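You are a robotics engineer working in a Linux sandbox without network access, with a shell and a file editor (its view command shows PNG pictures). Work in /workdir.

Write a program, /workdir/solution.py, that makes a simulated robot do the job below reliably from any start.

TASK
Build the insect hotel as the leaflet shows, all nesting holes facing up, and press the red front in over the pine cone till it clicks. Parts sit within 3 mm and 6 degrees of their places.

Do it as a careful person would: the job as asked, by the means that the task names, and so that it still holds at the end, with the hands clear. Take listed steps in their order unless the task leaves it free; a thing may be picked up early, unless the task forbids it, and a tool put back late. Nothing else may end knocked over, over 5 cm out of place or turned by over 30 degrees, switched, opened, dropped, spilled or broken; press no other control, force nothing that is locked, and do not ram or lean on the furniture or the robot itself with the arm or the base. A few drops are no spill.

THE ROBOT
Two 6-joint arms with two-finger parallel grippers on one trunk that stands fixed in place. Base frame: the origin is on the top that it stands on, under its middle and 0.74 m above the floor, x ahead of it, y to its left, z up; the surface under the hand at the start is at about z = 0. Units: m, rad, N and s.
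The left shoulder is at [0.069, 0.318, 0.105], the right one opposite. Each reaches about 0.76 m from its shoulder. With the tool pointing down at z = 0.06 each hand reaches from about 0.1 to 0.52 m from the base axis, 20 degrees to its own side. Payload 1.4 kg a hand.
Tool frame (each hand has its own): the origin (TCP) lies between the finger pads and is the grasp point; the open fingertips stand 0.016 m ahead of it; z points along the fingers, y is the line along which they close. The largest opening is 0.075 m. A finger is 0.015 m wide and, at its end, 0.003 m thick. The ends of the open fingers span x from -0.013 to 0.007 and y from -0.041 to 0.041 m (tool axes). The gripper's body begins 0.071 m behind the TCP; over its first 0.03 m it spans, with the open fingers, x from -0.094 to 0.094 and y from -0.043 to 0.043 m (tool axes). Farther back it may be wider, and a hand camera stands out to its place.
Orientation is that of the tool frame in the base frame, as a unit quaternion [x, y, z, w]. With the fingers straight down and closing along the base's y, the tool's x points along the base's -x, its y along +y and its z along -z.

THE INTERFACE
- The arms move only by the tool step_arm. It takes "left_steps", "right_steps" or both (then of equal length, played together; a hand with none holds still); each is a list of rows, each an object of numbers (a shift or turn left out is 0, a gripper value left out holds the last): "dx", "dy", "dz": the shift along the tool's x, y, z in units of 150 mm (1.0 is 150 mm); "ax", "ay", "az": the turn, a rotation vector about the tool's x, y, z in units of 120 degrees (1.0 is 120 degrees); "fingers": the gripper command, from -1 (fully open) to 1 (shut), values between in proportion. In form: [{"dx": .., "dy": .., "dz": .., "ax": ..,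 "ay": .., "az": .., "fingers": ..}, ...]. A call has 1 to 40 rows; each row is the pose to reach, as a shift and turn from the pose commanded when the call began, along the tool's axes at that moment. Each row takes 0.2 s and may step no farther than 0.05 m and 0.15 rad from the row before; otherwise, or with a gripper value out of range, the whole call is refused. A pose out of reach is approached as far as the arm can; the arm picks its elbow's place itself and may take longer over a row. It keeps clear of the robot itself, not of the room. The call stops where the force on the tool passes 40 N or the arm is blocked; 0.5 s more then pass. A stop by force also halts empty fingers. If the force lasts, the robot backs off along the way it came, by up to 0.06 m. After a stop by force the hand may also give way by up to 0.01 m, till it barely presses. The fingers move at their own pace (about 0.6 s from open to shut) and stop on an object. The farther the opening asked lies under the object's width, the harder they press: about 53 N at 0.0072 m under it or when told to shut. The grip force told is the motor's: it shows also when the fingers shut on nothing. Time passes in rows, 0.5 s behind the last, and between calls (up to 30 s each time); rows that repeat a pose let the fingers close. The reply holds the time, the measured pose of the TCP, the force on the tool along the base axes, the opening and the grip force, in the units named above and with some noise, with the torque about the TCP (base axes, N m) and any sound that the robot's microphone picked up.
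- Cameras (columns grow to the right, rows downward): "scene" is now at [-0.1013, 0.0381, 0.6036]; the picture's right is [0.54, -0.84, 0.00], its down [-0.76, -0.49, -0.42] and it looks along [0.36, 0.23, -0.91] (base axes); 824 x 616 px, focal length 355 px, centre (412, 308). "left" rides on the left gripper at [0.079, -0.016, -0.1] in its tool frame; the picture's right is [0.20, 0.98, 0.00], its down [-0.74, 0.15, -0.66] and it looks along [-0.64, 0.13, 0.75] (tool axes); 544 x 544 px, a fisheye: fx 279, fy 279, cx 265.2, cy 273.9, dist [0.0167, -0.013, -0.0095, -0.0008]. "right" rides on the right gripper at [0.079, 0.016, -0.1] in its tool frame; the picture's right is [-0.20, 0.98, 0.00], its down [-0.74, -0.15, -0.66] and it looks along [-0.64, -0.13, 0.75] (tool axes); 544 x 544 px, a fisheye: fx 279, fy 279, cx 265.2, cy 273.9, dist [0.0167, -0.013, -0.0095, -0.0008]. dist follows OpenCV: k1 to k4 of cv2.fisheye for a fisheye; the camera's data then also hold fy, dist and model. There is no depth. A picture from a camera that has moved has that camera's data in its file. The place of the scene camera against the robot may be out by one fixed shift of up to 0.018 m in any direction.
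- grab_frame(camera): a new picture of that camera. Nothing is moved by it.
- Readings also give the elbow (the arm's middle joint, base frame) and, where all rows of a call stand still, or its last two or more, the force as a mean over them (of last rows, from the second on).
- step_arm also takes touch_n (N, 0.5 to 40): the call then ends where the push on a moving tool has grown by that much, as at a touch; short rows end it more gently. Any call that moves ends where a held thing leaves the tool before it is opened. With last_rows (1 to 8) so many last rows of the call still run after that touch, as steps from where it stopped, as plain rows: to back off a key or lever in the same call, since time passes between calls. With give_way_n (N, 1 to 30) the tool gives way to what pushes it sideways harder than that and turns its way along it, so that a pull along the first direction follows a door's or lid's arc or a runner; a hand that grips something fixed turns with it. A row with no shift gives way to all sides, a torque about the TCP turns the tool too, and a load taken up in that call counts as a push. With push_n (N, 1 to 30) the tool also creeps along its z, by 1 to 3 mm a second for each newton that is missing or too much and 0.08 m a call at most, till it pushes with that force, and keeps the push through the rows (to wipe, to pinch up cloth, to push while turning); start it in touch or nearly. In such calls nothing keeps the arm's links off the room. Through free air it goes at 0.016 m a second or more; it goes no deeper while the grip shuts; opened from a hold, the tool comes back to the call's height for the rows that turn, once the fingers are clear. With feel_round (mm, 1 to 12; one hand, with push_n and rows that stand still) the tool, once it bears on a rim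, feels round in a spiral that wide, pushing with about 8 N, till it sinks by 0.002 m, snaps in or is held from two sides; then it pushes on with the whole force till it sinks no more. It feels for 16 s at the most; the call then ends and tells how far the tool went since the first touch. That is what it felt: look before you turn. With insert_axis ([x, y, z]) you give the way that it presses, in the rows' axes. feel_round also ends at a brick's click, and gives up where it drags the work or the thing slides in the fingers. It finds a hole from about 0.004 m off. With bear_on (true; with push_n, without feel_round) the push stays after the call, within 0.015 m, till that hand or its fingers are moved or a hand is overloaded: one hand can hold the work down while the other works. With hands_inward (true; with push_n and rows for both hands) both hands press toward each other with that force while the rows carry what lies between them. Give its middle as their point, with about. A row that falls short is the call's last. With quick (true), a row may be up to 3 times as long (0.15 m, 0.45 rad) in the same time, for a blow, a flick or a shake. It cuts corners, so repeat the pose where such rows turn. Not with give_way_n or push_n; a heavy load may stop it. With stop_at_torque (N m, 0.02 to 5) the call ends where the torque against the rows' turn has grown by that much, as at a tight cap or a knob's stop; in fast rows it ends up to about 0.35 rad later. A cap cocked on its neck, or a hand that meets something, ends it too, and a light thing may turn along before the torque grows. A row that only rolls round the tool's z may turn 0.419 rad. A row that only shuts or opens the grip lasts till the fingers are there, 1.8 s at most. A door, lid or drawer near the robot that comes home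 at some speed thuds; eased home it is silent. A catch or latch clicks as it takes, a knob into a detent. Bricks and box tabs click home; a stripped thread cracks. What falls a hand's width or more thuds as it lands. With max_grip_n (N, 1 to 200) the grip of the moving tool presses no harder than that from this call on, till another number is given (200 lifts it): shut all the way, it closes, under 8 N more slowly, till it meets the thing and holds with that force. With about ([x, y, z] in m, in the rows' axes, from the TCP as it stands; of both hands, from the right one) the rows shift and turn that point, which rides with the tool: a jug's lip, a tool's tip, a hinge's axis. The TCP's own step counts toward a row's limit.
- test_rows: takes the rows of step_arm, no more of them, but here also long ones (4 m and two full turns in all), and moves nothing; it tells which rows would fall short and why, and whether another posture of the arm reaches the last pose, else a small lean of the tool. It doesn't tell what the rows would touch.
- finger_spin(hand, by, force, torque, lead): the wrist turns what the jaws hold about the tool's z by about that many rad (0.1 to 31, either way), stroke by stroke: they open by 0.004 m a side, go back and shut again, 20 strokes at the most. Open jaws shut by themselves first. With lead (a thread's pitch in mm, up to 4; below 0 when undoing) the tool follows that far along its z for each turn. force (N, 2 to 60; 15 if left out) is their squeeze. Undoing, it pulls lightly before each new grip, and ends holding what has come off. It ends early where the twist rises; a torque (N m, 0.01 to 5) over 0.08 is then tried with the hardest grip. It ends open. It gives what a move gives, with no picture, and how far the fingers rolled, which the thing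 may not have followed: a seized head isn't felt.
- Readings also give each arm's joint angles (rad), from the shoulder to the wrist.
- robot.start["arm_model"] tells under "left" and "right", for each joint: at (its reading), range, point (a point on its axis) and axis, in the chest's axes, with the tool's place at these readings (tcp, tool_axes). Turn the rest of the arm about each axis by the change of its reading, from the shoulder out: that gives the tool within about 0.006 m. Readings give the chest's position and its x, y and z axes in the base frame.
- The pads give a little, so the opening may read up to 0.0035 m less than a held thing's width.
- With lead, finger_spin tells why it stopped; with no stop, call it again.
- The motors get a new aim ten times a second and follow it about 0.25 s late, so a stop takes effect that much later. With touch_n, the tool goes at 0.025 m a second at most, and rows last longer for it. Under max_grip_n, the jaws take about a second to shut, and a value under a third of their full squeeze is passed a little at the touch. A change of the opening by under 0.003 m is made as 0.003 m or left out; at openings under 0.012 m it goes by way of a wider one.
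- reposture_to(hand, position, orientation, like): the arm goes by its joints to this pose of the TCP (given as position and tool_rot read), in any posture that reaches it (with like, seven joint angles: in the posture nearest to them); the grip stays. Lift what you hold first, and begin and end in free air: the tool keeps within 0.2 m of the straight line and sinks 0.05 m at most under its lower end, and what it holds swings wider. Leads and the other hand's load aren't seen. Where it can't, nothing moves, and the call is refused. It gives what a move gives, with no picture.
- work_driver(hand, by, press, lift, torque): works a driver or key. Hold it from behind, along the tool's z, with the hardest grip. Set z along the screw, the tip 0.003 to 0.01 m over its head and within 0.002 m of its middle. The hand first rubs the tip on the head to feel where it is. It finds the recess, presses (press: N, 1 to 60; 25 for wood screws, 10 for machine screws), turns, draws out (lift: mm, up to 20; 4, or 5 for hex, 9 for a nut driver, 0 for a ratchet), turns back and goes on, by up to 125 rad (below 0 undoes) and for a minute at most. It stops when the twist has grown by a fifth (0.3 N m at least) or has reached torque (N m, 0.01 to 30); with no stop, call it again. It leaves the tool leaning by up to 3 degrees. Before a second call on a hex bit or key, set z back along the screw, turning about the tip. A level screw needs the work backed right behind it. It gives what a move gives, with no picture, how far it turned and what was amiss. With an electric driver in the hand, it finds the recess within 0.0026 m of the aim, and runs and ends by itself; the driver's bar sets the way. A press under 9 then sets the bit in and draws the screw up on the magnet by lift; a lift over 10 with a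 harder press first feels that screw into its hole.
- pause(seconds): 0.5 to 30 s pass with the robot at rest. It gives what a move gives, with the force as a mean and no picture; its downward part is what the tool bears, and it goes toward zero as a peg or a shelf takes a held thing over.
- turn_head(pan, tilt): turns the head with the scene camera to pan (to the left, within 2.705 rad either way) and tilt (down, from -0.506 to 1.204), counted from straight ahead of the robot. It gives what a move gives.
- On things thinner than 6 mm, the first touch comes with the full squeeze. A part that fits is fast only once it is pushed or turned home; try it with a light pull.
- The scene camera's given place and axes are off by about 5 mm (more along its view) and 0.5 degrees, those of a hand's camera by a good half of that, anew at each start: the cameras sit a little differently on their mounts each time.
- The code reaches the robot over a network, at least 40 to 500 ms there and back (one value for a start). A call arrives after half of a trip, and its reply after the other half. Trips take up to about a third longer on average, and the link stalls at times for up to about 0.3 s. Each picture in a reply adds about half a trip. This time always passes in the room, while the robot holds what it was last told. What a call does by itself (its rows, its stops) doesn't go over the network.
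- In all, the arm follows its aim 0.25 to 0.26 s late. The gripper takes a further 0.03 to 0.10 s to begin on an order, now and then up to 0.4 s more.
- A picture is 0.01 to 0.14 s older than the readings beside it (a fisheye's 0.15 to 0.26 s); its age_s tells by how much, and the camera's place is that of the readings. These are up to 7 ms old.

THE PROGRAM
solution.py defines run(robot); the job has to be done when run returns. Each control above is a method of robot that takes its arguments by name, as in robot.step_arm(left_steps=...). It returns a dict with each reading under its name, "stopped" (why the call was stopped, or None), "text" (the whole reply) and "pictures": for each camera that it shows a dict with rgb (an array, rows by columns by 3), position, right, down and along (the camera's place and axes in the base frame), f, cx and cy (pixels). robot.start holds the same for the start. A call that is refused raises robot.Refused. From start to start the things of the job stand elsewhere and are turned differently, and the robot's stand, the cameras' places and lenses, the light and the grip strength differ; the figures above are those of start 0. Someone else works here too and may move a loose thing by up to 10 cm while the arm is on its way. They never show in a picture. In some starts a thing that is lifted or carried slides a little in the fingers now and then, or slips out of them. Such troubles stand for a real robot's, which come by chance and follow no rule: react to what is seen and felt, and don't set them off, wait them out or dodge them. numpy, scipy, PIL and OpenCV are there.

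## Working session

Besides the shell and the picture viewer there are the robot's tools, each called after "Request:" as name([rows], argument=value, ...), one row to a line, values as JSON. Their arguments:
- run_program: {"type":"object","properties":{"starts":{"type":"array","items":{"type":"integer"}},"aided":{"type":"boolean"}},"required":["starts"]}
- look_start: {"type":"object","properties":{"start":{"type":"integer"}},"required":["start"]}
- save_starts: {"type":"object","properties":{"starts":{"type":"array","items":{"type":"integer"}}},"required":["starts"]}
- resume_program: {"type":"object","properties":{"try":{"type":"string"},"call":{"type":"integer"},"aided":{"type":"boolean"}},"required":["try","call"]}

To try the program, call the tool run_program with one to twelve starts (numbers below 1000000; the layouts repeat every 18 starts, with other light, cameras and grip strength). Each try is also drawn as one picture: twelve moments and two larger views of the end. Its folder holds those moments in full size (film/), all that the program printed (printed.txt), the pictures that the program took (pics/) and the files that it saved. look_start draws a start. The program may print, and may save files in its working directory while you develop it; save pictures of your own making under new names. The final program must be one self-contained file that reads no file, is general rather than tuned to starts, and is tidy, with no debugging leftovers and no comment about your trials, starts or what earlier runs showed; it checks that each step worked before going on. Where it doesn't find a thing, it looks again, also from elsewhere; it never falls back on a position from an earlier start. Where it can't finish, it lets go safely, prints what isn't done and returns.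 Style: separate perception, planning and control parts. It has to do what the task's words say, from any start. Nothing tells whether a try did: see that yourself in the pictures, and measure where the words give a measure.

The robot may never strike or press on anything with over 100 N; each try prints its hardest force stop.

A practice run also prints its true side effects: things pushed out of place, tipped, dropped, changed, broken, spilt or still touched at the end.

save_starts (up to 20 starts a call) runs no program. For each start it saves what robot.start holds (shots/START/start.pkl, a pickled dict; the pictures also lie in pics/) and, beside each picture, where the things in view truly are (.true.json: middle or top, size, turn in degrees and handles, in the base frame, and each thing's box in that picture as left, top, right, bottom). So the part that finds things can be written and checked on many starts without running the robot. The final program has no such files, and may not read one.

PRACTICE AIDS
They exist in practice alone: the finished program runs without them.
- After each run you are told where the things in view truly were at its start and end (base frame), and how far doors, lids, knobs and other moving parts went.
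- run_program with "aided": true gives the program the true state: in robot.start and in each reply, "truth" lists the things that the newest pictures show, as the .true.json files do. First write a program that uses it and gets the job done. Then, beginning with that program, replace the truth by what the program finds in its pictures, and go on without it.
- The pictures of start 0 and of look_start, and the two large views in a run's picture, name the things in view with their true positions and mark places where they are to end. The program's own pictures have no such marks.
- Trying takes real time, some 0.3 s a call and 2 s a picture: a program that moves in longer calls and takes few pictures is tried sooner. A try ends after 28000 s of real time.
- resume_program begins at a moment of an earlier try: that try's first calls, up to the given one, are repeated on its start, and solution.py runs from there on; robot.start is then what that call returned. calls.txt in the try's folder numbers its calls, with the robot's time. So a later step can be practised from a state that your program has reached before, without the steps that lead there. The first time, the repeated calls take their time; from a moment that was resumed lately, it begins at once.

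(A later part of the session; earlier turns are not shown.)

```bash
cd /workdir && cat src/c4_finder.py src/d1_room.py src/d2_planner.py
```

```text
def best_views(views, shape, pose, others, count=4):
    """The views that show a shape best, from different sides."""
    points = apply(pose, shape.points[::1 + len(shape.points) // 20])
    sights = np.array([view.eye for view in views]) - pose[:3, 3]
    merits = np.array([view.shows(points, others).mean() ** 2 * view.focal[0] for view in views])
    merits *= (0.5 + unit(sights)[:, 2]) / np.linalg.norm(sights, axis=1)
    chosen = []
    while len(chosen) < count and merits.max() > 40:
        chosen.append(views[merits.argmax()])
        merits *= np.minimum(1, np.linalg.norm(unit(sights) - unit(sights[merits.argmax()]), axis=1) / 0.7)
    return chosen


def tints_within(kind, pose, views, others):
    """The tints that the views show where a part in this pose would be."""
    points = apply(pose, kind.inside)
    return np.vstack([view.tints(points[view.shows(points, others)]) for view in views])


def shows_marks(kind, pose, views, others):
    """Whether the holes or the key are where this pose has them: 1 or more if surely so, -1 or less if surely not."""
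    clear = []
    for view in views:
        sight = apply(inverse(pose), view.eye) - kind.marks[0].mean(axis=0)
        slant = unit(sight) @ kind.marked_face
        clearness = slant * view.focal[0] / np.linalg.norm(sight) * MM
        if slant > 0.5 and clearness > 0.5 and view.shows(apply(pose, kind.marks[0]), others).mean() > 0.45:
            clear.append((clearness, view))
    verdict = 0.0
    for clearness, view in sorted(clear, key=lambda item: -item[0])[:3]:
        fit = Fit(kind.shape, pose, [view], spread(3 * MM, 0.02), 6, others)
        dark, light = (view.colours(points[view.shows(points, others)])[:, 0]
                       for points in (apply(fit.pose, marks) for marks in kind.marks))
        if fit.support > 0.45 and len(dark) > 1 and len(light) > 2:
            contrast = 1 - np.median(dark) / max(np.percentile(light, 25), 1e-3)
            log("    marks", kind.name, pose, clearness, contrast)  # dev
            verdict += clearness * (2 if contrast > 0.45 else -min(clearness, 1) if contrast < 0.22 else 0)
    return verdict


def right_way_round(kind, pose, views, others):
    """Of the poses with much the same outline, the one that has the holes or the key in the right place, or None."""
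    poses = pose @ kind.lookalikes
    verdicts = np.array([shows_marks(kind, turned, views, others) for turned in poses])
    for possible in (verdicts >= 1, verdicts > -1):
        if possible.sum() == 1:
            return poses[possible][0]
    return None


class Finder:
    """Finds parts in a set of views: colours that agree from all sides propose places, edges confirm them."""

    CORNER, CELL, CELLS = np.array([-0.27, -0.62, 0.004]), np.array([0.007, 0.007, 0.012]), (80, 178, 8)
    RESTING, LEANING = spread((7 * MM, 7 * MM, 0.3 * MM), (0.005, 0.005, 0.1)), spread(6 * MM, 0.17)

    def __init__(self, scene, views):
        self.scene, self.views = scene, views
        self.points = apply(scene.jig, self.CORNER + self.CELL * np.indices(self.CELLS).reshape(3, -1).T)
        self.samples = []
        for view in views:
            cells = np.flatnonzero(np.linalg.norm(self.points - view.eye, axis=1) < (2 if view.fisheye is None else 0.42))
            cells = cells[view.shows(self.points[cells], [(HOTEL_BULK, scene.hotel)])]
            x, y, z = unit(view.eye - self.points[cells]).T
            sides = np.where(z > 0.9, 6, np.round(np.arctan2(y, x) * 3 / np.pi) % 6).astype(np.uint8)
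            self.samples.append((sides, cells.astype(np.int32), view.tints(self.points[cells]).astype(np.float16)))

    def _agreement(self, colour):
        """For each cell of the room, the share of the sides from which it shows this colour."""
        seen, matched = np.zeros((2, 7, len(self.points)), np.float32)
        for sides, cells, tints in self.samples:
            seen[sides, cells] += 1
            matched[sides, cells] += likeness(tints.astype(np.float32), colour)
        agreement = (matched / seen.clip(1)).sum(axis=0) / ((seen > 0).sum(axis=0) + 0.3)
        likely = np.flatnonzero(agreement > 0.3)
        agreement[likely[self.scene.occupied(self.points[likely], -2 * MM)]] = 0.2
        return agreement.reshape(self.CELLS)

    def _proposals(self, kind):
        """Poses at rest in which the part would fill cells of its colour, the best first."""
        agreement = self._agreement(kind.colour)

        def at(points):
            cells = (apply(inverse(self.scene.jig), points) - self.CORNER) / self.CELL
            return ndimage.map_coordinates(agreement, np.moveaxis(cells, -1, 0), order=1, mode="nearest")

        poses, scores = [], []
        around = apply(turn(2, np.arange(4) * np.pi / 2), [[kind.shape.radius / 5, 0, 0]])[:, 0]
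        for rest in kind.rests:
            places = self.points[::self.CELLS[2]].copy()
            places[:, 2] = self.scene.ground(places) - apply(rest, kind.shape.corners)[:, 2].min()
            places = places[at(places[:, None] + around).max(axis=1) > 0.47]
            for yaw in np.arange(0, kind.period(rest), min(15 * DEG, 7 * MM / kind.shape.radius)):
                poses.append(nudged(turn(2, yaw) @ rest, np.hstack([places, 0 * places])))
                scores.append(at(apply(poses[-1], kind.inside)).mean(axis=1))
        poses, scores = np.concatenate(poses), np.concatenate(scores)
        return poses[np.argsort(-scores)[:np.count_nonzero(scores > 0.42)]]

    def _examine(self, kind, poses):
        """The best fit that starts from any of these neighbouring proposals, and its merit."""
        others = self.scene.shapes()
        views = best_views(self.views, kind.shape, poses[0], others)
        if not views:
            return poses[0], 0.0
        edged = [view.for_edges_of(kind) for view in views]
        fits = []
        while len(poses) and len(fits) < 4:
            fits.append(search(kind.shape, poses[0], edged, self.RESTING, others, tries=1, samples=500))
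            poses = poses[kind.mismatch(poses, poses[0]) > 16 * MM]
        fit = max(fits, key=lambda fit: fit.support)
        uneven = np.ptp(self.scene.ground(apply(fit.pose, 1.3 * kind.shape.corners))) > 0
        if not kind.scaly and (fit.support < 0.75 if uneven else 0.35 < fit.support < 0.5):
            fits = [Fit(kind.shape, fit.pose, edged, self.LEANING, 12, others) for fit in fits]
            fits.append(search(kind.shape, max(fits, key=lambda fit: fit.support).pose, edged, self.LEANING, others, 2, 3000))
            fit = max([fit] + fits, key=lambda other: other.support + 0.06 * (other is fit))
        purity = likeness(tints_within(kind, fit.pose, views, others), kind.colour)
        solid = has_colour(tints_within(kind, fit.pose, self.views, others), ANY_PART)
        if not len(purity):
            return fit.pose, 0.0
        log("  examined", kind.name, fit.pose, fit.support, purity.mean(), solid.mean())  # dev
        return fit.pose, fit.support * min(1.0, purity.mean() / 0.65) * min(1.0, solid.mean() / 0.9)

    def _accept(self, kind, pose):
        """Takes a part into the scene, unless something else is known to be in its place."""
        if self.scene.missing(kind) and self.scene.occupied(apply(pose, kind.inside), 1 * MM).mean() < 0.1:
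            self.scene.things.append(Thing(kind, pose))

    def find(self, kind):
        """Adds to the scene what it finds of the missing parts of this kind. Returns places that deserve a closer look."""
        poses, doubtful = self._proposals(kind), []
        for _ in range(2 * self.scene.missing(kind) + 8):
            if not len(poses) or not self.scene.missing(kind):
                break
            near = np.linalg.norm(poses[:, :2, 3] - poses[0, :2, 3], axis=1) < 20 * MM
            pose, merit = self._examine(kind, poses[near])
            poses = poses[~near]
            if merit > 0.48:
                inside = kind.shape.distance(apply(inverse(pose) @ poses, kind.inside[:12])) < 4 * MM
                poses = poses[~inside.any(axis=1)]
            if merit > 0.6:
                self._accept(kind, pose)
            elif merit > 0.25:
                doubtful.append((merit, pose))
        doubtful.sort(key=lambda item: -item[0])
        for merit, pose in doubtful:
            if merit > 0.48:
                self._accept(kind, pose)
        return [pose[:3, 3] for merit, pose in doubtful if merit <= 0.48 and self.scene.missing(kind)]


# =============================================================================
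# Planning
# =============================================================================

class Mishap(Exception):
    """A step can't be done or didn't work."""


class Obstacles:
    """Height maps of all that stands on the table, each grown sideways by one of RADII (millimetres)."""

    RADII = (1, 4, 9, 14, 45)
    CORNER, SIZE = np.array([-450, -1000]), np.array([1400, 2000])

    def __init__(self, bodies):
        outlines = []
        for corners in bodies:
            cells = (corners[:, :2] / MM - self.CORNER).round().astype(np.int32)
            outlines.append((int(np.ceil(corners[:, 2].max() / MM - 0.2)), cv2.convexHull(cells)))
        self.maps = [np.zeros(self.SIZE[::-1], np.int16) for _ in self.RADII]
        for height, outline in sorted(outlines, key=lambda item: item[0]):
            for heights, radius in zip(self.maps, self.RADII):
                cv2.fillConvexPoly(heights, outline, height)
                cv2.polylines(heights, [outline], True, height, 2 * radius)

    def height(self, points, level):
        cells = np.clip((points[..., :2] / MM - self.CORNER + 0.5).astype(np.int32), 0, self.SIZE - 1)
        return self.maps[level][cells[..., 1], cells[..., 0]] * MM

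    def headroom(self, points, level):
        """How far each row of points can sink before it comes within that level's radius of something."""
        return (points[..., 2] - self.height(points, level)).min(axis=-1) - self.RADII[level] * MM


def surface_points(solids, spacing):
    """The solids' corners and further points all over them."""
    shares = np.array([(i, j, 16 - i - j) for i in range(17) for j in range(17 - i)]) / 16
    points = np.vstack([solid.corners for solid in solids]
                       + [shares @ solid.corners[face] for solid in solids for face in solid.hull.simplices])
    return points[np.unique((points / spacing).round(), axis=0, return_index=True)[1]]


FINGER_PROBES = [surface_points(finger_solids(20 * MM, FINGER_BULK[:2]), 5 * MM),
                 surface_points(finger_solids(20 * MM, FINGER_BULK[1:]), 13 * MM)]
BODY_PROBES = surface_points([PALM, CAMERA_BOX, CAMERA_BRACKET, *FINGER_RAIL.solids], 25 * MM)


def headroom(frames, openings, obstacles, generous=False):
    """For a stack of postures, how far the arm could sink before it comes too near to an obstacle."""
    tools, joints = frames[:, -1], frames[..., :3, 3]
    links = [joints[:, a] + share * (joints[:, b] - joints[:, a]) for a, b in ((1, 2), (2, 3), (3, 4))
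             for share in (0.5, 0.75, 1)][2:]
    links += [joints[:, 4] + 55 * MM * side * frames[:, 4, :3, 0] for side in SIDES]
    rooms = [obstacles.headroom(np.stack(links, axis=1), 4), obstacles.headroom(apply(tools, BODY_PROBES), 2 + generous)]
    outward = tools[:, None, :3, 1] * np.reshape(openings / 2 - 10 * MM, (-1, 1, 1))
    for level, probes in enumerate(FINGER_PROBES):
        rooms.append(obstacles.headroom(apply(tools, probes) + np.sign(probes[:, 1:2]) * outward, level + generous))
    return np.min(rooms, axis=0)


class Router:
    """Finds a way through free air for one arm, with what it holds, as a list of postures."""

    def __init__(self, arm, obstacles):
        self.arm, self.obstacles = arm, obstacles
        self.load = arm.held and apply(arm.grip, surface_points(arm.held.kind.shape.solids, 10 * MM))

    def route(self, start, goal):
        ends = [[end] + [via for via in self._raised(end) if self._is_free(end, via, [end])][:4] for end in (start, goal)]
        for first, second in sorted(itertools.product(*ends),
                                    key=lambda vias: np.abs(np.diff([start, *vias, goal], axis=0)).max(axis=1).sum()):
            if self._is_free(first, second, [start, goal]):
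                return [first] * (first is not start) + [second] * (second is not goal) + [goal]
        raise Mishap("no free way for the arm")

    def _raised(self, posture):
        """Postures that have the tool higher up than this one."""
        tool, across = self.arm.model.tool(posture), np.array([np.sin(posture[0]), -np.cos(posture[0]), 0])
        vias = []
        for height in (0.05, 0.11, 0.17):
            options = self.arm.model.angles(nudged(tool, [[0, 0, height, *(lean * across)] for lean in np.arange(0, 0.8, 0.1)]))
            vias += list(options[self.arm.kinematics.margin(options) > 0.03][:1])
        vias += [posture - change for change in ([0, 0.3, 0, 0, 0, 0], [0, 0.2, 0.3, -0.3, 0, 0], [0, 0.3, 0.4, 0, 0, 0])]
        return [via for via in vias if self.arm.kinematics.margin(via) > 0.01]

    def _headroom(self, frames, generous):
        room = headroom(frames, self.arm.opening, self.obstacles, generous)
        if self.load is not None:
            room = np.minimum(room, self.obstacles.headroom(apply(frames[:, -1], self.load), 3 if generous else 1))
        return room

    def _is_free(self, first, second, ends):
        """Near the ends the way may be as tight as they are; elsewhere it has to be roomy."""
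        frames = self.arm.model.frames(np.linspace(first, second, 3 + int(np.abs(second - first).max() / 0.03)))
        ends = self.arm.model.frames(np.array(ends))
        distance, angle = np.transpose([gap(frames[:, -1], end[-1]) for end in ends], (1, 0, 2))
        away = (distance + 0.05 * angle).min(axis=0) > 85 * MM
        return (self._headroom(frames, False).min() >= min(2 * MM, self._headroom(ends, False).min() - 0.5 * MM)
                and (not away.any() or self._headroom(frames[away], True).min() > 8 * MM))


def viewpoints(arm, point, distances, obstacles):
    """Free postures from which the hand's camera sees the point past the fingers, and the camera's places."""
    random = np.random.default_rng(0)
    cameras = np.tile(np.eye(4), (12000, 1, 1))
    cameras[:, :3, :3] = Rotation.random(len(cameras), random_state=0).as_matrix()
    sight = cameras[:, :3, :3] @ arm.model.mount[:3, :3].T @ unit(np.array([-0.2, 0, 1]))
    cameras[:, :3, 3] = point - sight * random.uniform(*distances, (len(cameras), 1))
    postures = arm.model.angles(cameras[sight[:, 2] < -0.35] @ inverse(arm.model.mount), 1)
    postures = postures[(arm.kinematics.margin(postures) > 0.1) & (np.abs(postures[:, 4]) < 1.0)]
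    frames = arm.model.frames(postures)
    free = headroom(frames, arm.opening, obstacles, True) > 25 * MM
    free &= apply(frames[:, -1], np.vstack([BODY_PROBES, PINCH[:3, 3]]))[..., 2].min(axis=1, initial=1) > 125 * MM
    return postures[free], (frames[free, -1] @ arm.model.mount)[:, :3, 3]


def way_up(tools):
    """The direction nearest to straight up in which open fingers come off what lies between them."""
    closing = tools[..., :3, 1]
    return unit([0, 0, 1] - closing * closing[..., 2:])


def hovering(tools, corners):
    """The tool poses, drawn back along their way up till the fingertips are clear of a part with these corners."""
    up = way_up(tools)[..., None, :]
    height = np.sum(corners * up, axis=-1).max(axis=-1) - np.sum(apply(tools, FINGERTIPS) * up, axis=-1).min(axis=-1)
    drawn = tools.copy()
    drawn[..., :3, 3] += up[..., 0, :] * (height[..., None] + 12 * MM)
    return drawn


class Leg:
    """One carry: the arm takes the thing with `grasp` (the tool in the thing's axes), opened to `opening`.

    It brings it to the pose `station` on the table, or else into its seat; either turned by `symmetry`.
    """

    def __init__(self, thing, arm, grasp, width, opening, station, symmetry):
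        self.thing, self.arm, self.grasp, self.width, self.opening = thing, arm, grasp, width, opening
        self.station, self.symmetry = station, symmetry


class Planner:
    """Chooses part, arm and grasp, by way of stations on the table where no one grasp does it all.

    Its cost tables have the axes arm, pose, symmetry and grasp.
    """

    CLEARANCES, RELEASE, REGRASP = (18 * MM, 8 * MM), 6 * MM, 2.5

    def __init__(self, scene, arms, obstacles, kind):
        self.scene, self.arms, self.obstacles, self.kind = scene, arms, obstacles, kind

    def _table(self, poses, clearance, without=None, seat=None):
        """What it costs to hold the part in these poses and to open the fingers there by so much."""
        kind = self.kind
        tools = poses[:, None, None] @ (kind.symmetries[:, None] @ kind.grasps)
        costs = np.full((len(self.arms), *tools.shape[:3]), np.inf)
        for arm, table in zip(self.arms, costs):
            chosen = np.argwhere((tools[..., 2, 2] < -0.3) & (np.abs(tools[..., 2, 1]) < 0.55))
            chosen = chosen[arm.kinematics.margin(arm.kinematics.angles(tools[tuple(chosen.T)])) > -0.03]
            obstacles = self.obstacles(arm, without)
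            for first in range(0, len(chosen), 1000):
                pose, symmetry, grasp = chosen[first:first + 1000].T
                tool = tools[pose, symmetry, grasp]
                way = [tool, hovering(tool, apply(poses[pose], kind.shape.corners))]
                if seat:
                    way += [self.scene.hotel @ step @ inverse(poses[0]) @ tool for step in (seat.above, seat.way[-1])]
                postures = [arm.model.angles(step, 2) for step in way]
                margin = arm.kinematics.margin(np.array(postures)).min(axis=0)
                frames = arm.model.frames(np.nan_to_num(postures[0]))
                opening = np.minimum(kind.widths[grasp] + clearance, FULL_OPENING)
                drop = np.maximum(-headroom(frames, opening, obstacles), 0)
                crowding = np.clip((-headroom(frames, opening, obstacles, True) - drop) / (10 * MM), 0, 1)
                cost = np.maximum(1 - margin / 0.25, 0) ** 2 + drop / (15 * MM) + 0.5 * crowding
                cost += 1 + tool[:, 2, 2] + 3 * np.abs(tool[:, 2, 1])
                if seat and kind is FRONT:
                    cost += np.linalg.norm(frames[:, 3:5, :2, 3] - tool[:, None, :2, 3], axis=2).sum(axis=1) / 0.1
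                feasible = (margin > 0.04) & (drop <= (seat.drop if seat else 0))
                table[pose, symmetry, grasp] = np.where(feasible, cost, np.inf)
        return costs

    def _stations(self):
        """Poses in which the part can be put down on free and even ground."""
        kind, obstacles = self.kind, Obstacles(self.scene.bodies())
        places = apply(self.scene.jig, grid((-0.2, 0.2), (-0.56, 0.56), 0.015))
        reach = np.array([np.linalg.norm(places[:, :2] - arm.kinematics.base[:2], axis=1) for arm in self.arms])
        places = places[(reach.min(axis=0) > 0.17) & (reach.min(axis=0) < 0.42)]
        places[:, 2] = self.scene.ground(places)
        stations = []
        for rest in kind.rests:
            turns = len(kind.symmetries) if rest is UPRIGHT else 1
            for yaw in np.arange(0, 360 / turns, 30) * DEG:
                pose = shift(z=-apply(rest, kind.shape.corners)[:, 2].min()) @ turn(2, yaw) @ rest
                footprint = places[:, None] + apply(pose, kind.inside) * 1.15
                free = places[(obstacles.height(footprint, 3).max(axis=1) < places[:, 2] + 2 * MM)
                              & (np.abs(self.scene.off_the_mat(footprint)).min(axis=1) > 10 * MM)
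                              & (np.ptp(self.scene.ground(footprint), axis=1) == 0)]
                if len(free):
                    middle = np.linalg.norm(free - [0.2, 0, 0], axis=1).argmin()
                    stations += [make_pose(place) @ pose for place in free[spread_out(free, middle, 40 if turns > 2 else 14)]]
        return np.reshape(stations, (-1, 4, 4))

    def _best_leg(self, things, targets, stations):
        """The cheapest leg and its cost, given the cost table of the places to go to: the seat, then the stations."""
        best, least = None, np.inf
        onward = targets.min(axis=(1, 2))[:, None, None] + self.kind.grasp_costs
        for thing, (narrow, clearance) in itertools.product(things, enumerate(self.CLEARANCES)):
            costs = self._table(thing.pose[None], clearance, thing) + onward + 0.7 * narrow + thing.troubles
            if costs.min() < least:
                least = costs.min()
                arm, _, symmetry, grasp = np.unravel_index(costs.argmin(), costs.shape)
                target, turned = np.unravel_index(targets[arm, ..., grasp].argmin(), targets.shape[1:3])
                symmetry, width = self.kind.symmetries[symmetry], self.kind.widths[grasp]
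                best = Leg(thing, self.arms[arm], symmetry @ self.kind.grasps[grasp], width, min(width + clearance, FULL_OPENING),
                           stations[target - 1] if target else None, self.kind.symmetries[turned] @ inverse(symmetry))
        return best, least

    def toward(self, seat):
        """The first leg of the best way to get a part into this seat, or None."""
        things = self.scene.loose(self.kind)
        targets = into_seat = self._table((self.scene.hotel @ seat.pose)[None], self.RELEASE, seat=seat)
        leg, cost = self._best_leg(things, into_seat, None)
        if cost > self.REGRASP + 1:
            stations = self._stations()
            at_stations = self._table(stations, self.CLEARANCES[0])
            for _ in range(4):
                onward = at_stations + targets.min(axis=(1, 2))[:, None, None] + self.kind.grasp_costs
                targets = np.hstack([into_seat, at_stations + onward.min(axis=(0, 2, 3))[:, None, None] + self.REGRASP])
            leg, cost = self._best_leg(things, targets, stations)
        log("plan", self.kind.name, cost, into_seat.min(axis=(1, 2, 3)))  # dev
        return leg

    def aside(self, thing):
        """A leg that only takes this part out of the way, or None."""
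        stations = self._stations()
        stations = stations[np.linalg.norm(stations[:, :3, 3] - thing.position, axis=1) > 0.08]
        costs = self._table(np.array([thing.pose, *stations]), self.CLEARANCES[0])
        costs[:, 0] = np.inf
        costs[:, 1:] += self.REGRASP * (1 - stations[:, 2, 2, None, None])
        return self._best_leg([thing], costs, stations)[0]
```

```bash
cd /workdir && cat src/e_control.py src/f1_workshop.py
```

```text
# =============================================================================
# Control
# =============================================================================

class Arm:
    """One arm: its readings, its moves and what it holds (`held`, at the pose `grip` in the tool's axes)."""

    STIFFNESS = np.array([80.0, 80.0, 80.0, 10.0, 10.0, 10.0])

    def __init__(self, robot, hand):
        self.robot, self.hand, self.reply = robot, hand, robot.start
        self.kinematics = Kinematics(hand, robot.start)
        self.model = Calibration(self.kinematics, inverse(self.reading) @ View(self.picture()).pose)
        self.rest = np.array([1.3 if hand == "left" else -1.3, -0.1, 0, -0.15, 0, 0])
        self.aim, self.aim_is_known = self.angles, False
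        self.trim = np.zeros(6)
        self.held = self.grip = None
        self.sounds = []

    @property
    def reading(self):
        return make_pose(self.reply[self.hand + "_position"],
                         Rotation.from_quat(self.reply[self.hand + "_tool_rot"]).as_matrix())

    @property
    def angles(self):
        return self.kinematics.angles(self.reading)

    @property
    def tool(self):
        return self.model.tool(self.angles)

    @property
    def opening(self):
        return self.reply[self.hand + "_width"]

    def picture(self):
        return self.robot.grab_frame(camera=self.hand)["pictures"][self.hand]

    def _play(self, postures, opening=None, **options):
        """Commands one posture a row. Tells whether the robot went through all of them."""
        postures = np.clip(postures, self.kinematics.limits[0] + 0.01, self.kinematics.limits[1] - 0.01)
        for first in range(0, len(postures), 40):
            part = postures[first:first + 40]
            changes = difference(inverse(self.kinematics.tool(self.aim)) @ self.kinematics.tool(part), np.eye(4))
            rows = [dict(zip(("dx", "dy", "dz", "ax", "ay", "az"), row))
                    for row in (changes / np.repeat([0.15, 120 * DEG], 3)).tolist()]
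            if opening is not None:
                rows[0]["fingers"] = float(np.clip(1 - 2 * opening / FULL_OPENING, -1, 1))
            self.reply = self.robot.step_arm(**{self.hand + "_steps": rows}, **options)
            self.aim = part[-1]
            trace_call(self, len(rows))  # dev
            if self.reply["stopped"] or any("out of reach" in key for key in self.reply):
                self.aim, self.aim_is_known = self.angles, False
                return False
        return True

    def confirm_aim(self):
        """After a stop the commanded pose is only roughly known: sets it anew. For free air only."""
        if not self.aim_is_known:
            pose = self.kinematics.tool(self.aim)
            with contextlib.suppress(self.robot.Refused):
                self.reply = self.robot.reposture_to(
                    hand=self.hand, position=pose[:3, 3].tolist(), like=self.reply[self.hand + "_joint angles"],
                    orientation=Rotation.from_matrix(pose[:3, :3]).as_quat().tolist())
                self.aim_is_known = True

    def exertion(self, angles, point, force):
        """How far beyond these angles the soft joints must be commanded to exert the force at the point."""
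        return self.kinematics.torques(angles, point, force) / self.STIFFNESS

    def _sag(self, angles):
        if not self.held:
            return np.zeros(6)
        return self.exertion(angles, (self.kinematics.tool(angles) @ self.grip)[:3, 3], [0, 0, self.held.kind.weight])

    def swing(self, postures, opening=None):
        """Goes briskly from posture to posture, easing in and out at each."""
        self.trim = np.zeros(6)
        rows = [self.aim]
        for posture in postures:
            start, end = rows[-1], posture + self._sag(posture)
            tools = self.kinematics.tool(np.linspace(start, end, 21))
            distance, angle = gap(tools[1:], tools[:-1])
            count = 2 + int(20 * np.pi / 2 * max(distance.max() / 0.045, angle.max() / 0.14))
            rows += [start + (end - start) * (1 - np.cos(np.pi * (row + 1) / count)) / 2 for row in range(count)]
        return self._play(np.array(rows[1:] + rows[-1:]), opening)

    def glide(self, tools, pace=3 * MM, opening=None):
        """Takes the tool slowly along straight lines through these true poses, by `pace` a row."""
        rows = [self.aim]
        for tool in tools:
            if self.kinematics.margin(self.model.angles(tool)) < -0.02:
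                raise Mishap("a pose is out of reach")
            start = self.model.tool(rows[-1] - self.trim - self._sag(rows[-1]))
            distance, angle = gap(tool, start)
            count = 1 + int(max(distance, 0.08 * angle) / pace)
            postures = self.model.angles(nudged(start, np.outer(np.arange(1, count + 1) / count, difference(tool, start))))
            rows += [posture + self.trim + self._sag(posture) for posture in postures]
        return self._play(np.array(rows[1:] + rows[-1:]), opening)

    def settle(self, tool, point, tolerance):
        """Corrects the command until a point (in the tool's axes) is within tolerance of where this pose puts it."""
        wanted = self.model.angles(tool)
        for _ in range(3):
            if np.linalg.norm(apply(self.tool, point) - apply(tool, point)) < tolerance:
                return
            correction = np.clip(0.7 * (wanted - self.angles), -0.02, 0.02)
            self.trim = self.trim + correction
            self._play(np.array([self.aim + correction] * 2))

    def open(self, opening):
        self._play(np.array([self.aim] * 3), opening)

    def shut(self, squeeze=200):
        self._play(np.array([self.aim] * 4), 0.0, max_grip_n=squeeze)

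    def bear_down(self, angles, point, forces):
        """From these angles pushes the point (in the tool's axes) with each force in turn, without leaning the tool."""
        point = apply(self.kinematics.tool(angles), point)
        rows = [self.aim]
        for force in forces:
            end = angles + self.exertion(angles, point, force)
            rows += list(np.linspace(rows[-1], end, 2 + int(np.abs(end - rows[-1]).max() / 0.025))[1:])
        return self._play(np.array(rows[1:] + rows[-1:]))


# =============================================================================
# The job
# =============================================================================

class Workshop:
    """The robot at its table: moves the arms through free air and keeps the scene up to date."""

    def __init__(self, robot):
        self.robot = robot
        self.arms = [Arm(robot, hand) for hand in HANDS]
        self.scene = None
        self.table_colours = {}

    def other(self, arm):
        return self.arms[arm is self.arms[0]]

    def obstacles(self, arm, without=None):
        """What stands in this arm's way while the other one is parked."""
        other = self.other(arm)
        frames = other.model.frames(other.rest)
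        parked = [apply(frames[joint], shape.corners) for joint, shape in [*ARM_LINKS, (-1, gripper_shape(FULL_OPENING))]]
        return Obstacles(self.scene.bodies(without) + parked)

    def travel(self, arm, posture, opening=None):
        """Takes the arm to a posture through free air, after the other one has made room."""
        if posture is not arm.rest:
            self.park(self.other(arm))
        arm.confirm_aim()
        if not arm.swing(Router(arm, self.obstacles(arm, arm.held)).route(arm.angles, posture), opening):
            raise Mishap(f"the {arm.hand} arm was stopped on its way")

    def park(self, arm):
        if np.abs(arm.angles - arm.rest).max() > 0.1:
            self.travel(arm, arm.rest)

    def get_ready(self):
        """Clears the view, finds the hotel and measures both arms against it. Returns the views taken."""
        for arm in self.arms:
            arm.swing([arm.aim - [0, 0.3, 0, 0, 0, 0], arm.rest], FULL_OPENING)
            arm.confirm_aim()
        for pan in (None, 0.0, 0.6, -0.6):
            if pan is not None:
                self.robot.turn_head(pan=pan, tilt=1.05)
            hotel = find_hotel(View(self.robot.grab_frame(camera="scene")["pictures"]["scene"]))
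            if hotel is not None:
                break
        else:
            raise Mishap("the hotel's frame isn't to be seen")
        self.scene = Scene(hotel)
        log("hotel", hotel)  # dev
        views = [view for arm in self.arms for view in self.calibrate(arm)]
        self.scene.robot = make_pose(np.mean([arm.model.errors[:3] for arm in self.arms], axis=0) * [1, 1, 0])
        return views

    def calibrate(self, arm):
        middle = apply(self.scene.hotel, [0.02, 0, 0.05])
        postures, eyes = viewpoints(arm, middle, (0.19, 0.27), self.obstacles(arm))
        chosen = spread_out(postures * [2, 1, 1, 1, 1.5, 0.7], np.argmax(eyes[:, 2] - 0.1 * np.abs(postures[:, 4:]).sum(axis=1)), 8)
        views = []
        for index in chosen[:1] + sorted(chosen[1:], key=lambda index: postures[index, 5]):
            self.travel(arm, postures[index])
            views.append(self.hand_view(arm))
            self.take_bearings(arm, views[-1], HOTEL_IN_JIG if arm.model.sightings else HOTEL, self.scene.hotel)
        if len(arm.model.sightings) < 4:
            raise Mishap(f"the {arm.hand} hand's camera doesn't find the hotel")
        arm.model.mount = find_mount(views[:4], arm.opening, arm.model.mount)
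        arm.model.solve()
        log("mount", arm.model.mount, arm.model.errors * 1e3)  # dev
        for view in views:
            view.pose = arm.model.camera(view.angles)
        return views

    def take_bearings(self, arm, view, shape, pose):
        """Lets the arm's calibration learn from where a shape of known pose shows in the view."""
        prior = carried(arm.model.certainty(view.angles), view.pose, pose)
        others = self.scene.shapes()[shape is not TRAY:]
        if len(arm.model.sightings) < 8:
            fit = search(shape, pose, [view], prior, others)
        else:
            fit = Fit(shape, pose, [view], prior, 12, others)
        log("bearings", arm.hand, fit.support, fit.count, difference(pose @ inverse(fit.pose) @ arm.tool, arm.tool) * 1e3)  # dev
        if fit.support > (0.4 if shape is TRAY else 0.55) and fit.count > 60:
            arm.model.learn(view.angles, pose @ inverse(fit.pose) @ view.pose, carried(fit.information, pose, view.pose))
            view.pose = arm.model.camera(view.angles)

    def hand_view(self, arm):
        view = View(arm.picture())
        view.angles = arm.angles
        view.pose = arm.model.camera(view.angles)
        return self._prepared(view, arm.hand)

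    def scene_view(self):
        view = self._prepared(View(self.robot.grab_frame(camera="scene")["pictures"]["scene"]), "scene")
        fit = search(HOTEL_IN_JIG, self.scene.jig, [view], spread(12 * MM, 0.01), tries=3)
        view.pose = self.scene.jig @ inverse(fit.pose) @ view.pose
        return view

    def _prepared(self, view, camera):
        view.blockers = [blocker for arm in self.arms for blocker in arm_blockers(arm)]
        points = apply(self.scene.jig, grid((-0.2, 0.2), (-0.55, 0.55), 0.015))
        colours = table_colours(view, points[self.scene.off_the_mat(points) > 0.025])
        colours = self.table_colours[camera] = np.vstack([colours, self.table_colours.get(camera, view.white)])[:2000]
        view.white = white_of(colours)
        keep_view(view, camera)  # dev
        return view


class Lookout:
    """Looks for the parts and keeps the scene up to date."""

    def __init__(self, shop):
        self.shop, self.scene = shop, shop.scene
        self.last_seen = []

    def look_at(self, point, merit, distances=(0.22, 0.3)):
        """A list with the view of a point from the eye that has the most merit, or an empty one."""
        options = []
        for arm in self.shop.arms:
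            postures, eyes = viewpoints(arm, point, distances, self.shop.obstacles(arm))
            merits = merit(eyes) - 0.05 * np.abs(postures[:, 4:]).sum(axis=1) - 0.02 * np.abs(postures - arm.angles).max(axis=1)
            options += [(merits[index], arm, postures[index]) for index in np.argsort(-merits)[:2]]
        for _, arm, posture in sorted(options, key=lambda option: -option[0]):
            with contextlib.suppress(Mishap):
                self.shop.travel(arm, posture)
                view = self.shop.hand_view(arm)
                self.shop.take_bearings(arm, view, TRAY, self.scene.jig)
                return [view]
        return []

    def look_anew(self, point, views):
        """Adds a view of the point from a side that the other views don't have."""
        sides = [unit(view.eye - point) for view in views
                 if np.linalg.norm(view.eye - point) < 0.35 and view.shows(point[None], self.scene.shapes()[:1]).all()]

        def novelty(eyes):
            sights = unit(eyes - point)
            return sights[:, 2] + 1.5 * np.min([np.linalg.norm(sights - side, axis=1) for side in sides] or 0, axis=0)

        views += self.look_at(point, novelty)

    def survey(self, views=(), wanted=KINDS):
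        """Looks for the missing parts: where they were last seen, all over the table, and at what seems doubtful."""
        for arm in self.shop.arms:
            self.shop.park(arm)
        views = [*views, self.shop.scene_view()]
        table = list(apply(self.scene.jig, [(x, y, 0.03) for y in (-0.45, -0.22, 0.22, 0.45) for x in (-0.12, 0.12)]))
        between = list(apply(self.scene.jig, [(0, 0.36, 0.03), (0.1, 0.33, 0.03), (-0.17, 0, 0.03), (0, -0.33, 0.03)]))
        doubtful = []
        for places in (self.last_seen * 3, doubtful, table, doubtful, between, doubtful):
            if places and any(self.scene.missing(kind) for kind in wanted):
                for place in places:
                    self.look_anew(place, views)
                finder = Finder(self.scene, views)
                doubtful[:] = [place for kind in KINDS if self.scene.missing(kind) for place in finder.find(kind)[:2] * 2]
                log("survey", len(views), "missing", [kind.name for kind in KINDS if self.scene.missing(kind)])  # dev
        self.last_seen = []
        for thing in self.scene.loose():
            thing.turn_right_way_round(views, self.scene.shapes(thing))
            log("  thing", thing.kind.name, thing.pose, thing.ends_known)  # dev

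    def find_ends(self, thing):
        """Looks at a part's faces until it is clear where its holes or its key are."""
        if thing.ends_known:
            return
        kind, others, views = thing.kind, self.scene.shapes(thing), []
        poses = thing.pose @ kind.lookalikes
        spots, normals = apply(poses, kind.marks[1].mean(axis=0)[None])[:, 0], poses[:, :3, :3] @ kind.marked_face
        obstacles = Obstacles(self.scene.bodies(thing))

        def frontal(eyes):
            sights = unit(eyes[:, None] - spots)
            lines = spots[:, None] + sights[:, :, None] * np.arange(0.01, 0.15, 0.004)[:, None]
            slant = (np.sum(sights * normals, axis=2) * (obstacles.headroom(lines, 1) > 0)).max(axis=1)
            return 2 * slant - sum(np.linalg.norm(eyes - view.eye, axis=1) < 0.1 for view in views)

        for _ in range(3):
            views += self.look_at(thing.position, frontal, (0.18, 0.28))
            thing.turn_right_way_round(views, others)
            log("ends", kind.name, thing.pose, thing.ends_known)  # dev
            if thing.ends_known:
                return
        self.forget(thing)
        raise Mishap(f"it isn't clear which way round a {kind.name} is")

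    def forget(self, thing):
        log("forget", thing.kind.name, thing.pose)  # dev
        self.scene.things.remove(thing)
        self.last_seen.append(np.append(thing.position[:2], 0.03))

    def notice_moves(self, view):
        """Forgets the loose parts that are no longer in their places, as far as this view shows."""
        for thing in self.scene.loose():
            tints = tints_within(thing.kind, thing.pose, [view], self.scene.shapes(thing))
            near = view.fisheye is None or np.linalg.norm(view.eye - thing.position) < 0.3
            if near and len(tints) > 15 and has_colour(tints, ANY_PART).mean() < 0.45:
                self.forget(thing)

    def look_closely(self, arm, thing):
        """Measures a part on the table from the hand that hovers over it."""
        view, kind, others = self.shop.hand_view(arm), thing.kind, self.scene.shapes(thing)
        fit = Fit(kind.shape, thing.pose, [view.for_edges_of(kind)], spread((3 * MM, 3 * MM, MM), (0.01, 0.01, 0.04)), 6, others)
        if fit.support < 0.6:
            prior = spread((6 * MM, 6 * MM, MM), (0.01, 0.01, 0.1))
            fit = search(kind.shape, thing.pose, [view.for_edges_of(kind)], prior, others, 3, 1500)
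        purity = likeness(tints_within(kind, fit.pose, [view], others), kind.colour)
        log("closely", kind.name, fit.pose, fit.support, purity.mean(), difference(fit.pose, thing.pose) * 1e3, view.n)  # dev
        if fit.support > 0.45 and len(purity) and purity.mean() > 0.45:
            thing.pose = fit.pose
        else:
            self.forget(thing)
        self.notice_moves(view)
        self.notice_moves(self.shop.scene_view())
        if self.last_seen:
            raise Mishap("a part isn't where it was")

    def look_in_hand(self, arm, view):
        """Measures how the part sits between the fingers."""
        kind, tool = arm.held.kind, arm.tool
        pose, views = tool @ arm.grip, [view.for_edges_of(kind)]
        prior = carried(spread((2 * MM, 0.7 * MM, 1.5 * MM), (0.02, 0.05, 0.02), tool), tool @ PINCH, pose)
        fit = Fit(kind.shape, pose, views, prior, 6)
        if fit.support < 0.65:
            prior = carried(spread((5 * MM, 0.7 * MM, 5 * MM), (0.02, 0.2, 0.02), tool), tool @ PINCH, pose)
            fit = max(fit, search(kind.shape, pose, views, prior), key=lambda other: other.support + 0.05 * (other is fit))
        log("in hand", fit.support, fit.count, difference(inverse(tool) @ fit.pose, arm.grip) * 1e3, view.n)  # dev
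        if fit.support > 0.4:
            arm.grip = inverse(tool) @ fit.pose
        arm.held.pose = tool @ arm.grip

    def look_at_hotel(self, arm, view):
        """The hotel's pose as this arm finds it from where it is. It is loose in its jig, so the scene follows it."""
        hotel, others = self.scene.hotel, self.scene.shapes()[1:]
        doubt = np.linalg.inv(carried(arm.model.certainty(view.angles), view.pose, hotel))
        slide = np.diag([2 * MM, MM, 0, 0, 0, 0.01]) ** 2
        fit = Fit(HOTEL, hotel, [view], np.linalg.inv(doubt + slide), 6, others)
        if fit.support < 0.6:
            fit = search(HOTEL, hotel, [view], np.linalg.inv(doubt + 16 * slide), others)
        log("hotel", fit.support, fit.count, difference(fit.pose, self.scene.jig) * 1e3, view.n)  # dev
        if fit.support < 0.4:
            raise Mishap("the hotel isn't where it was")
        self.scene.move_hotel(level_pose(*fit.pose[:2, 3], 0, yaw_of(fit.pose)))
        return fit.pose
```

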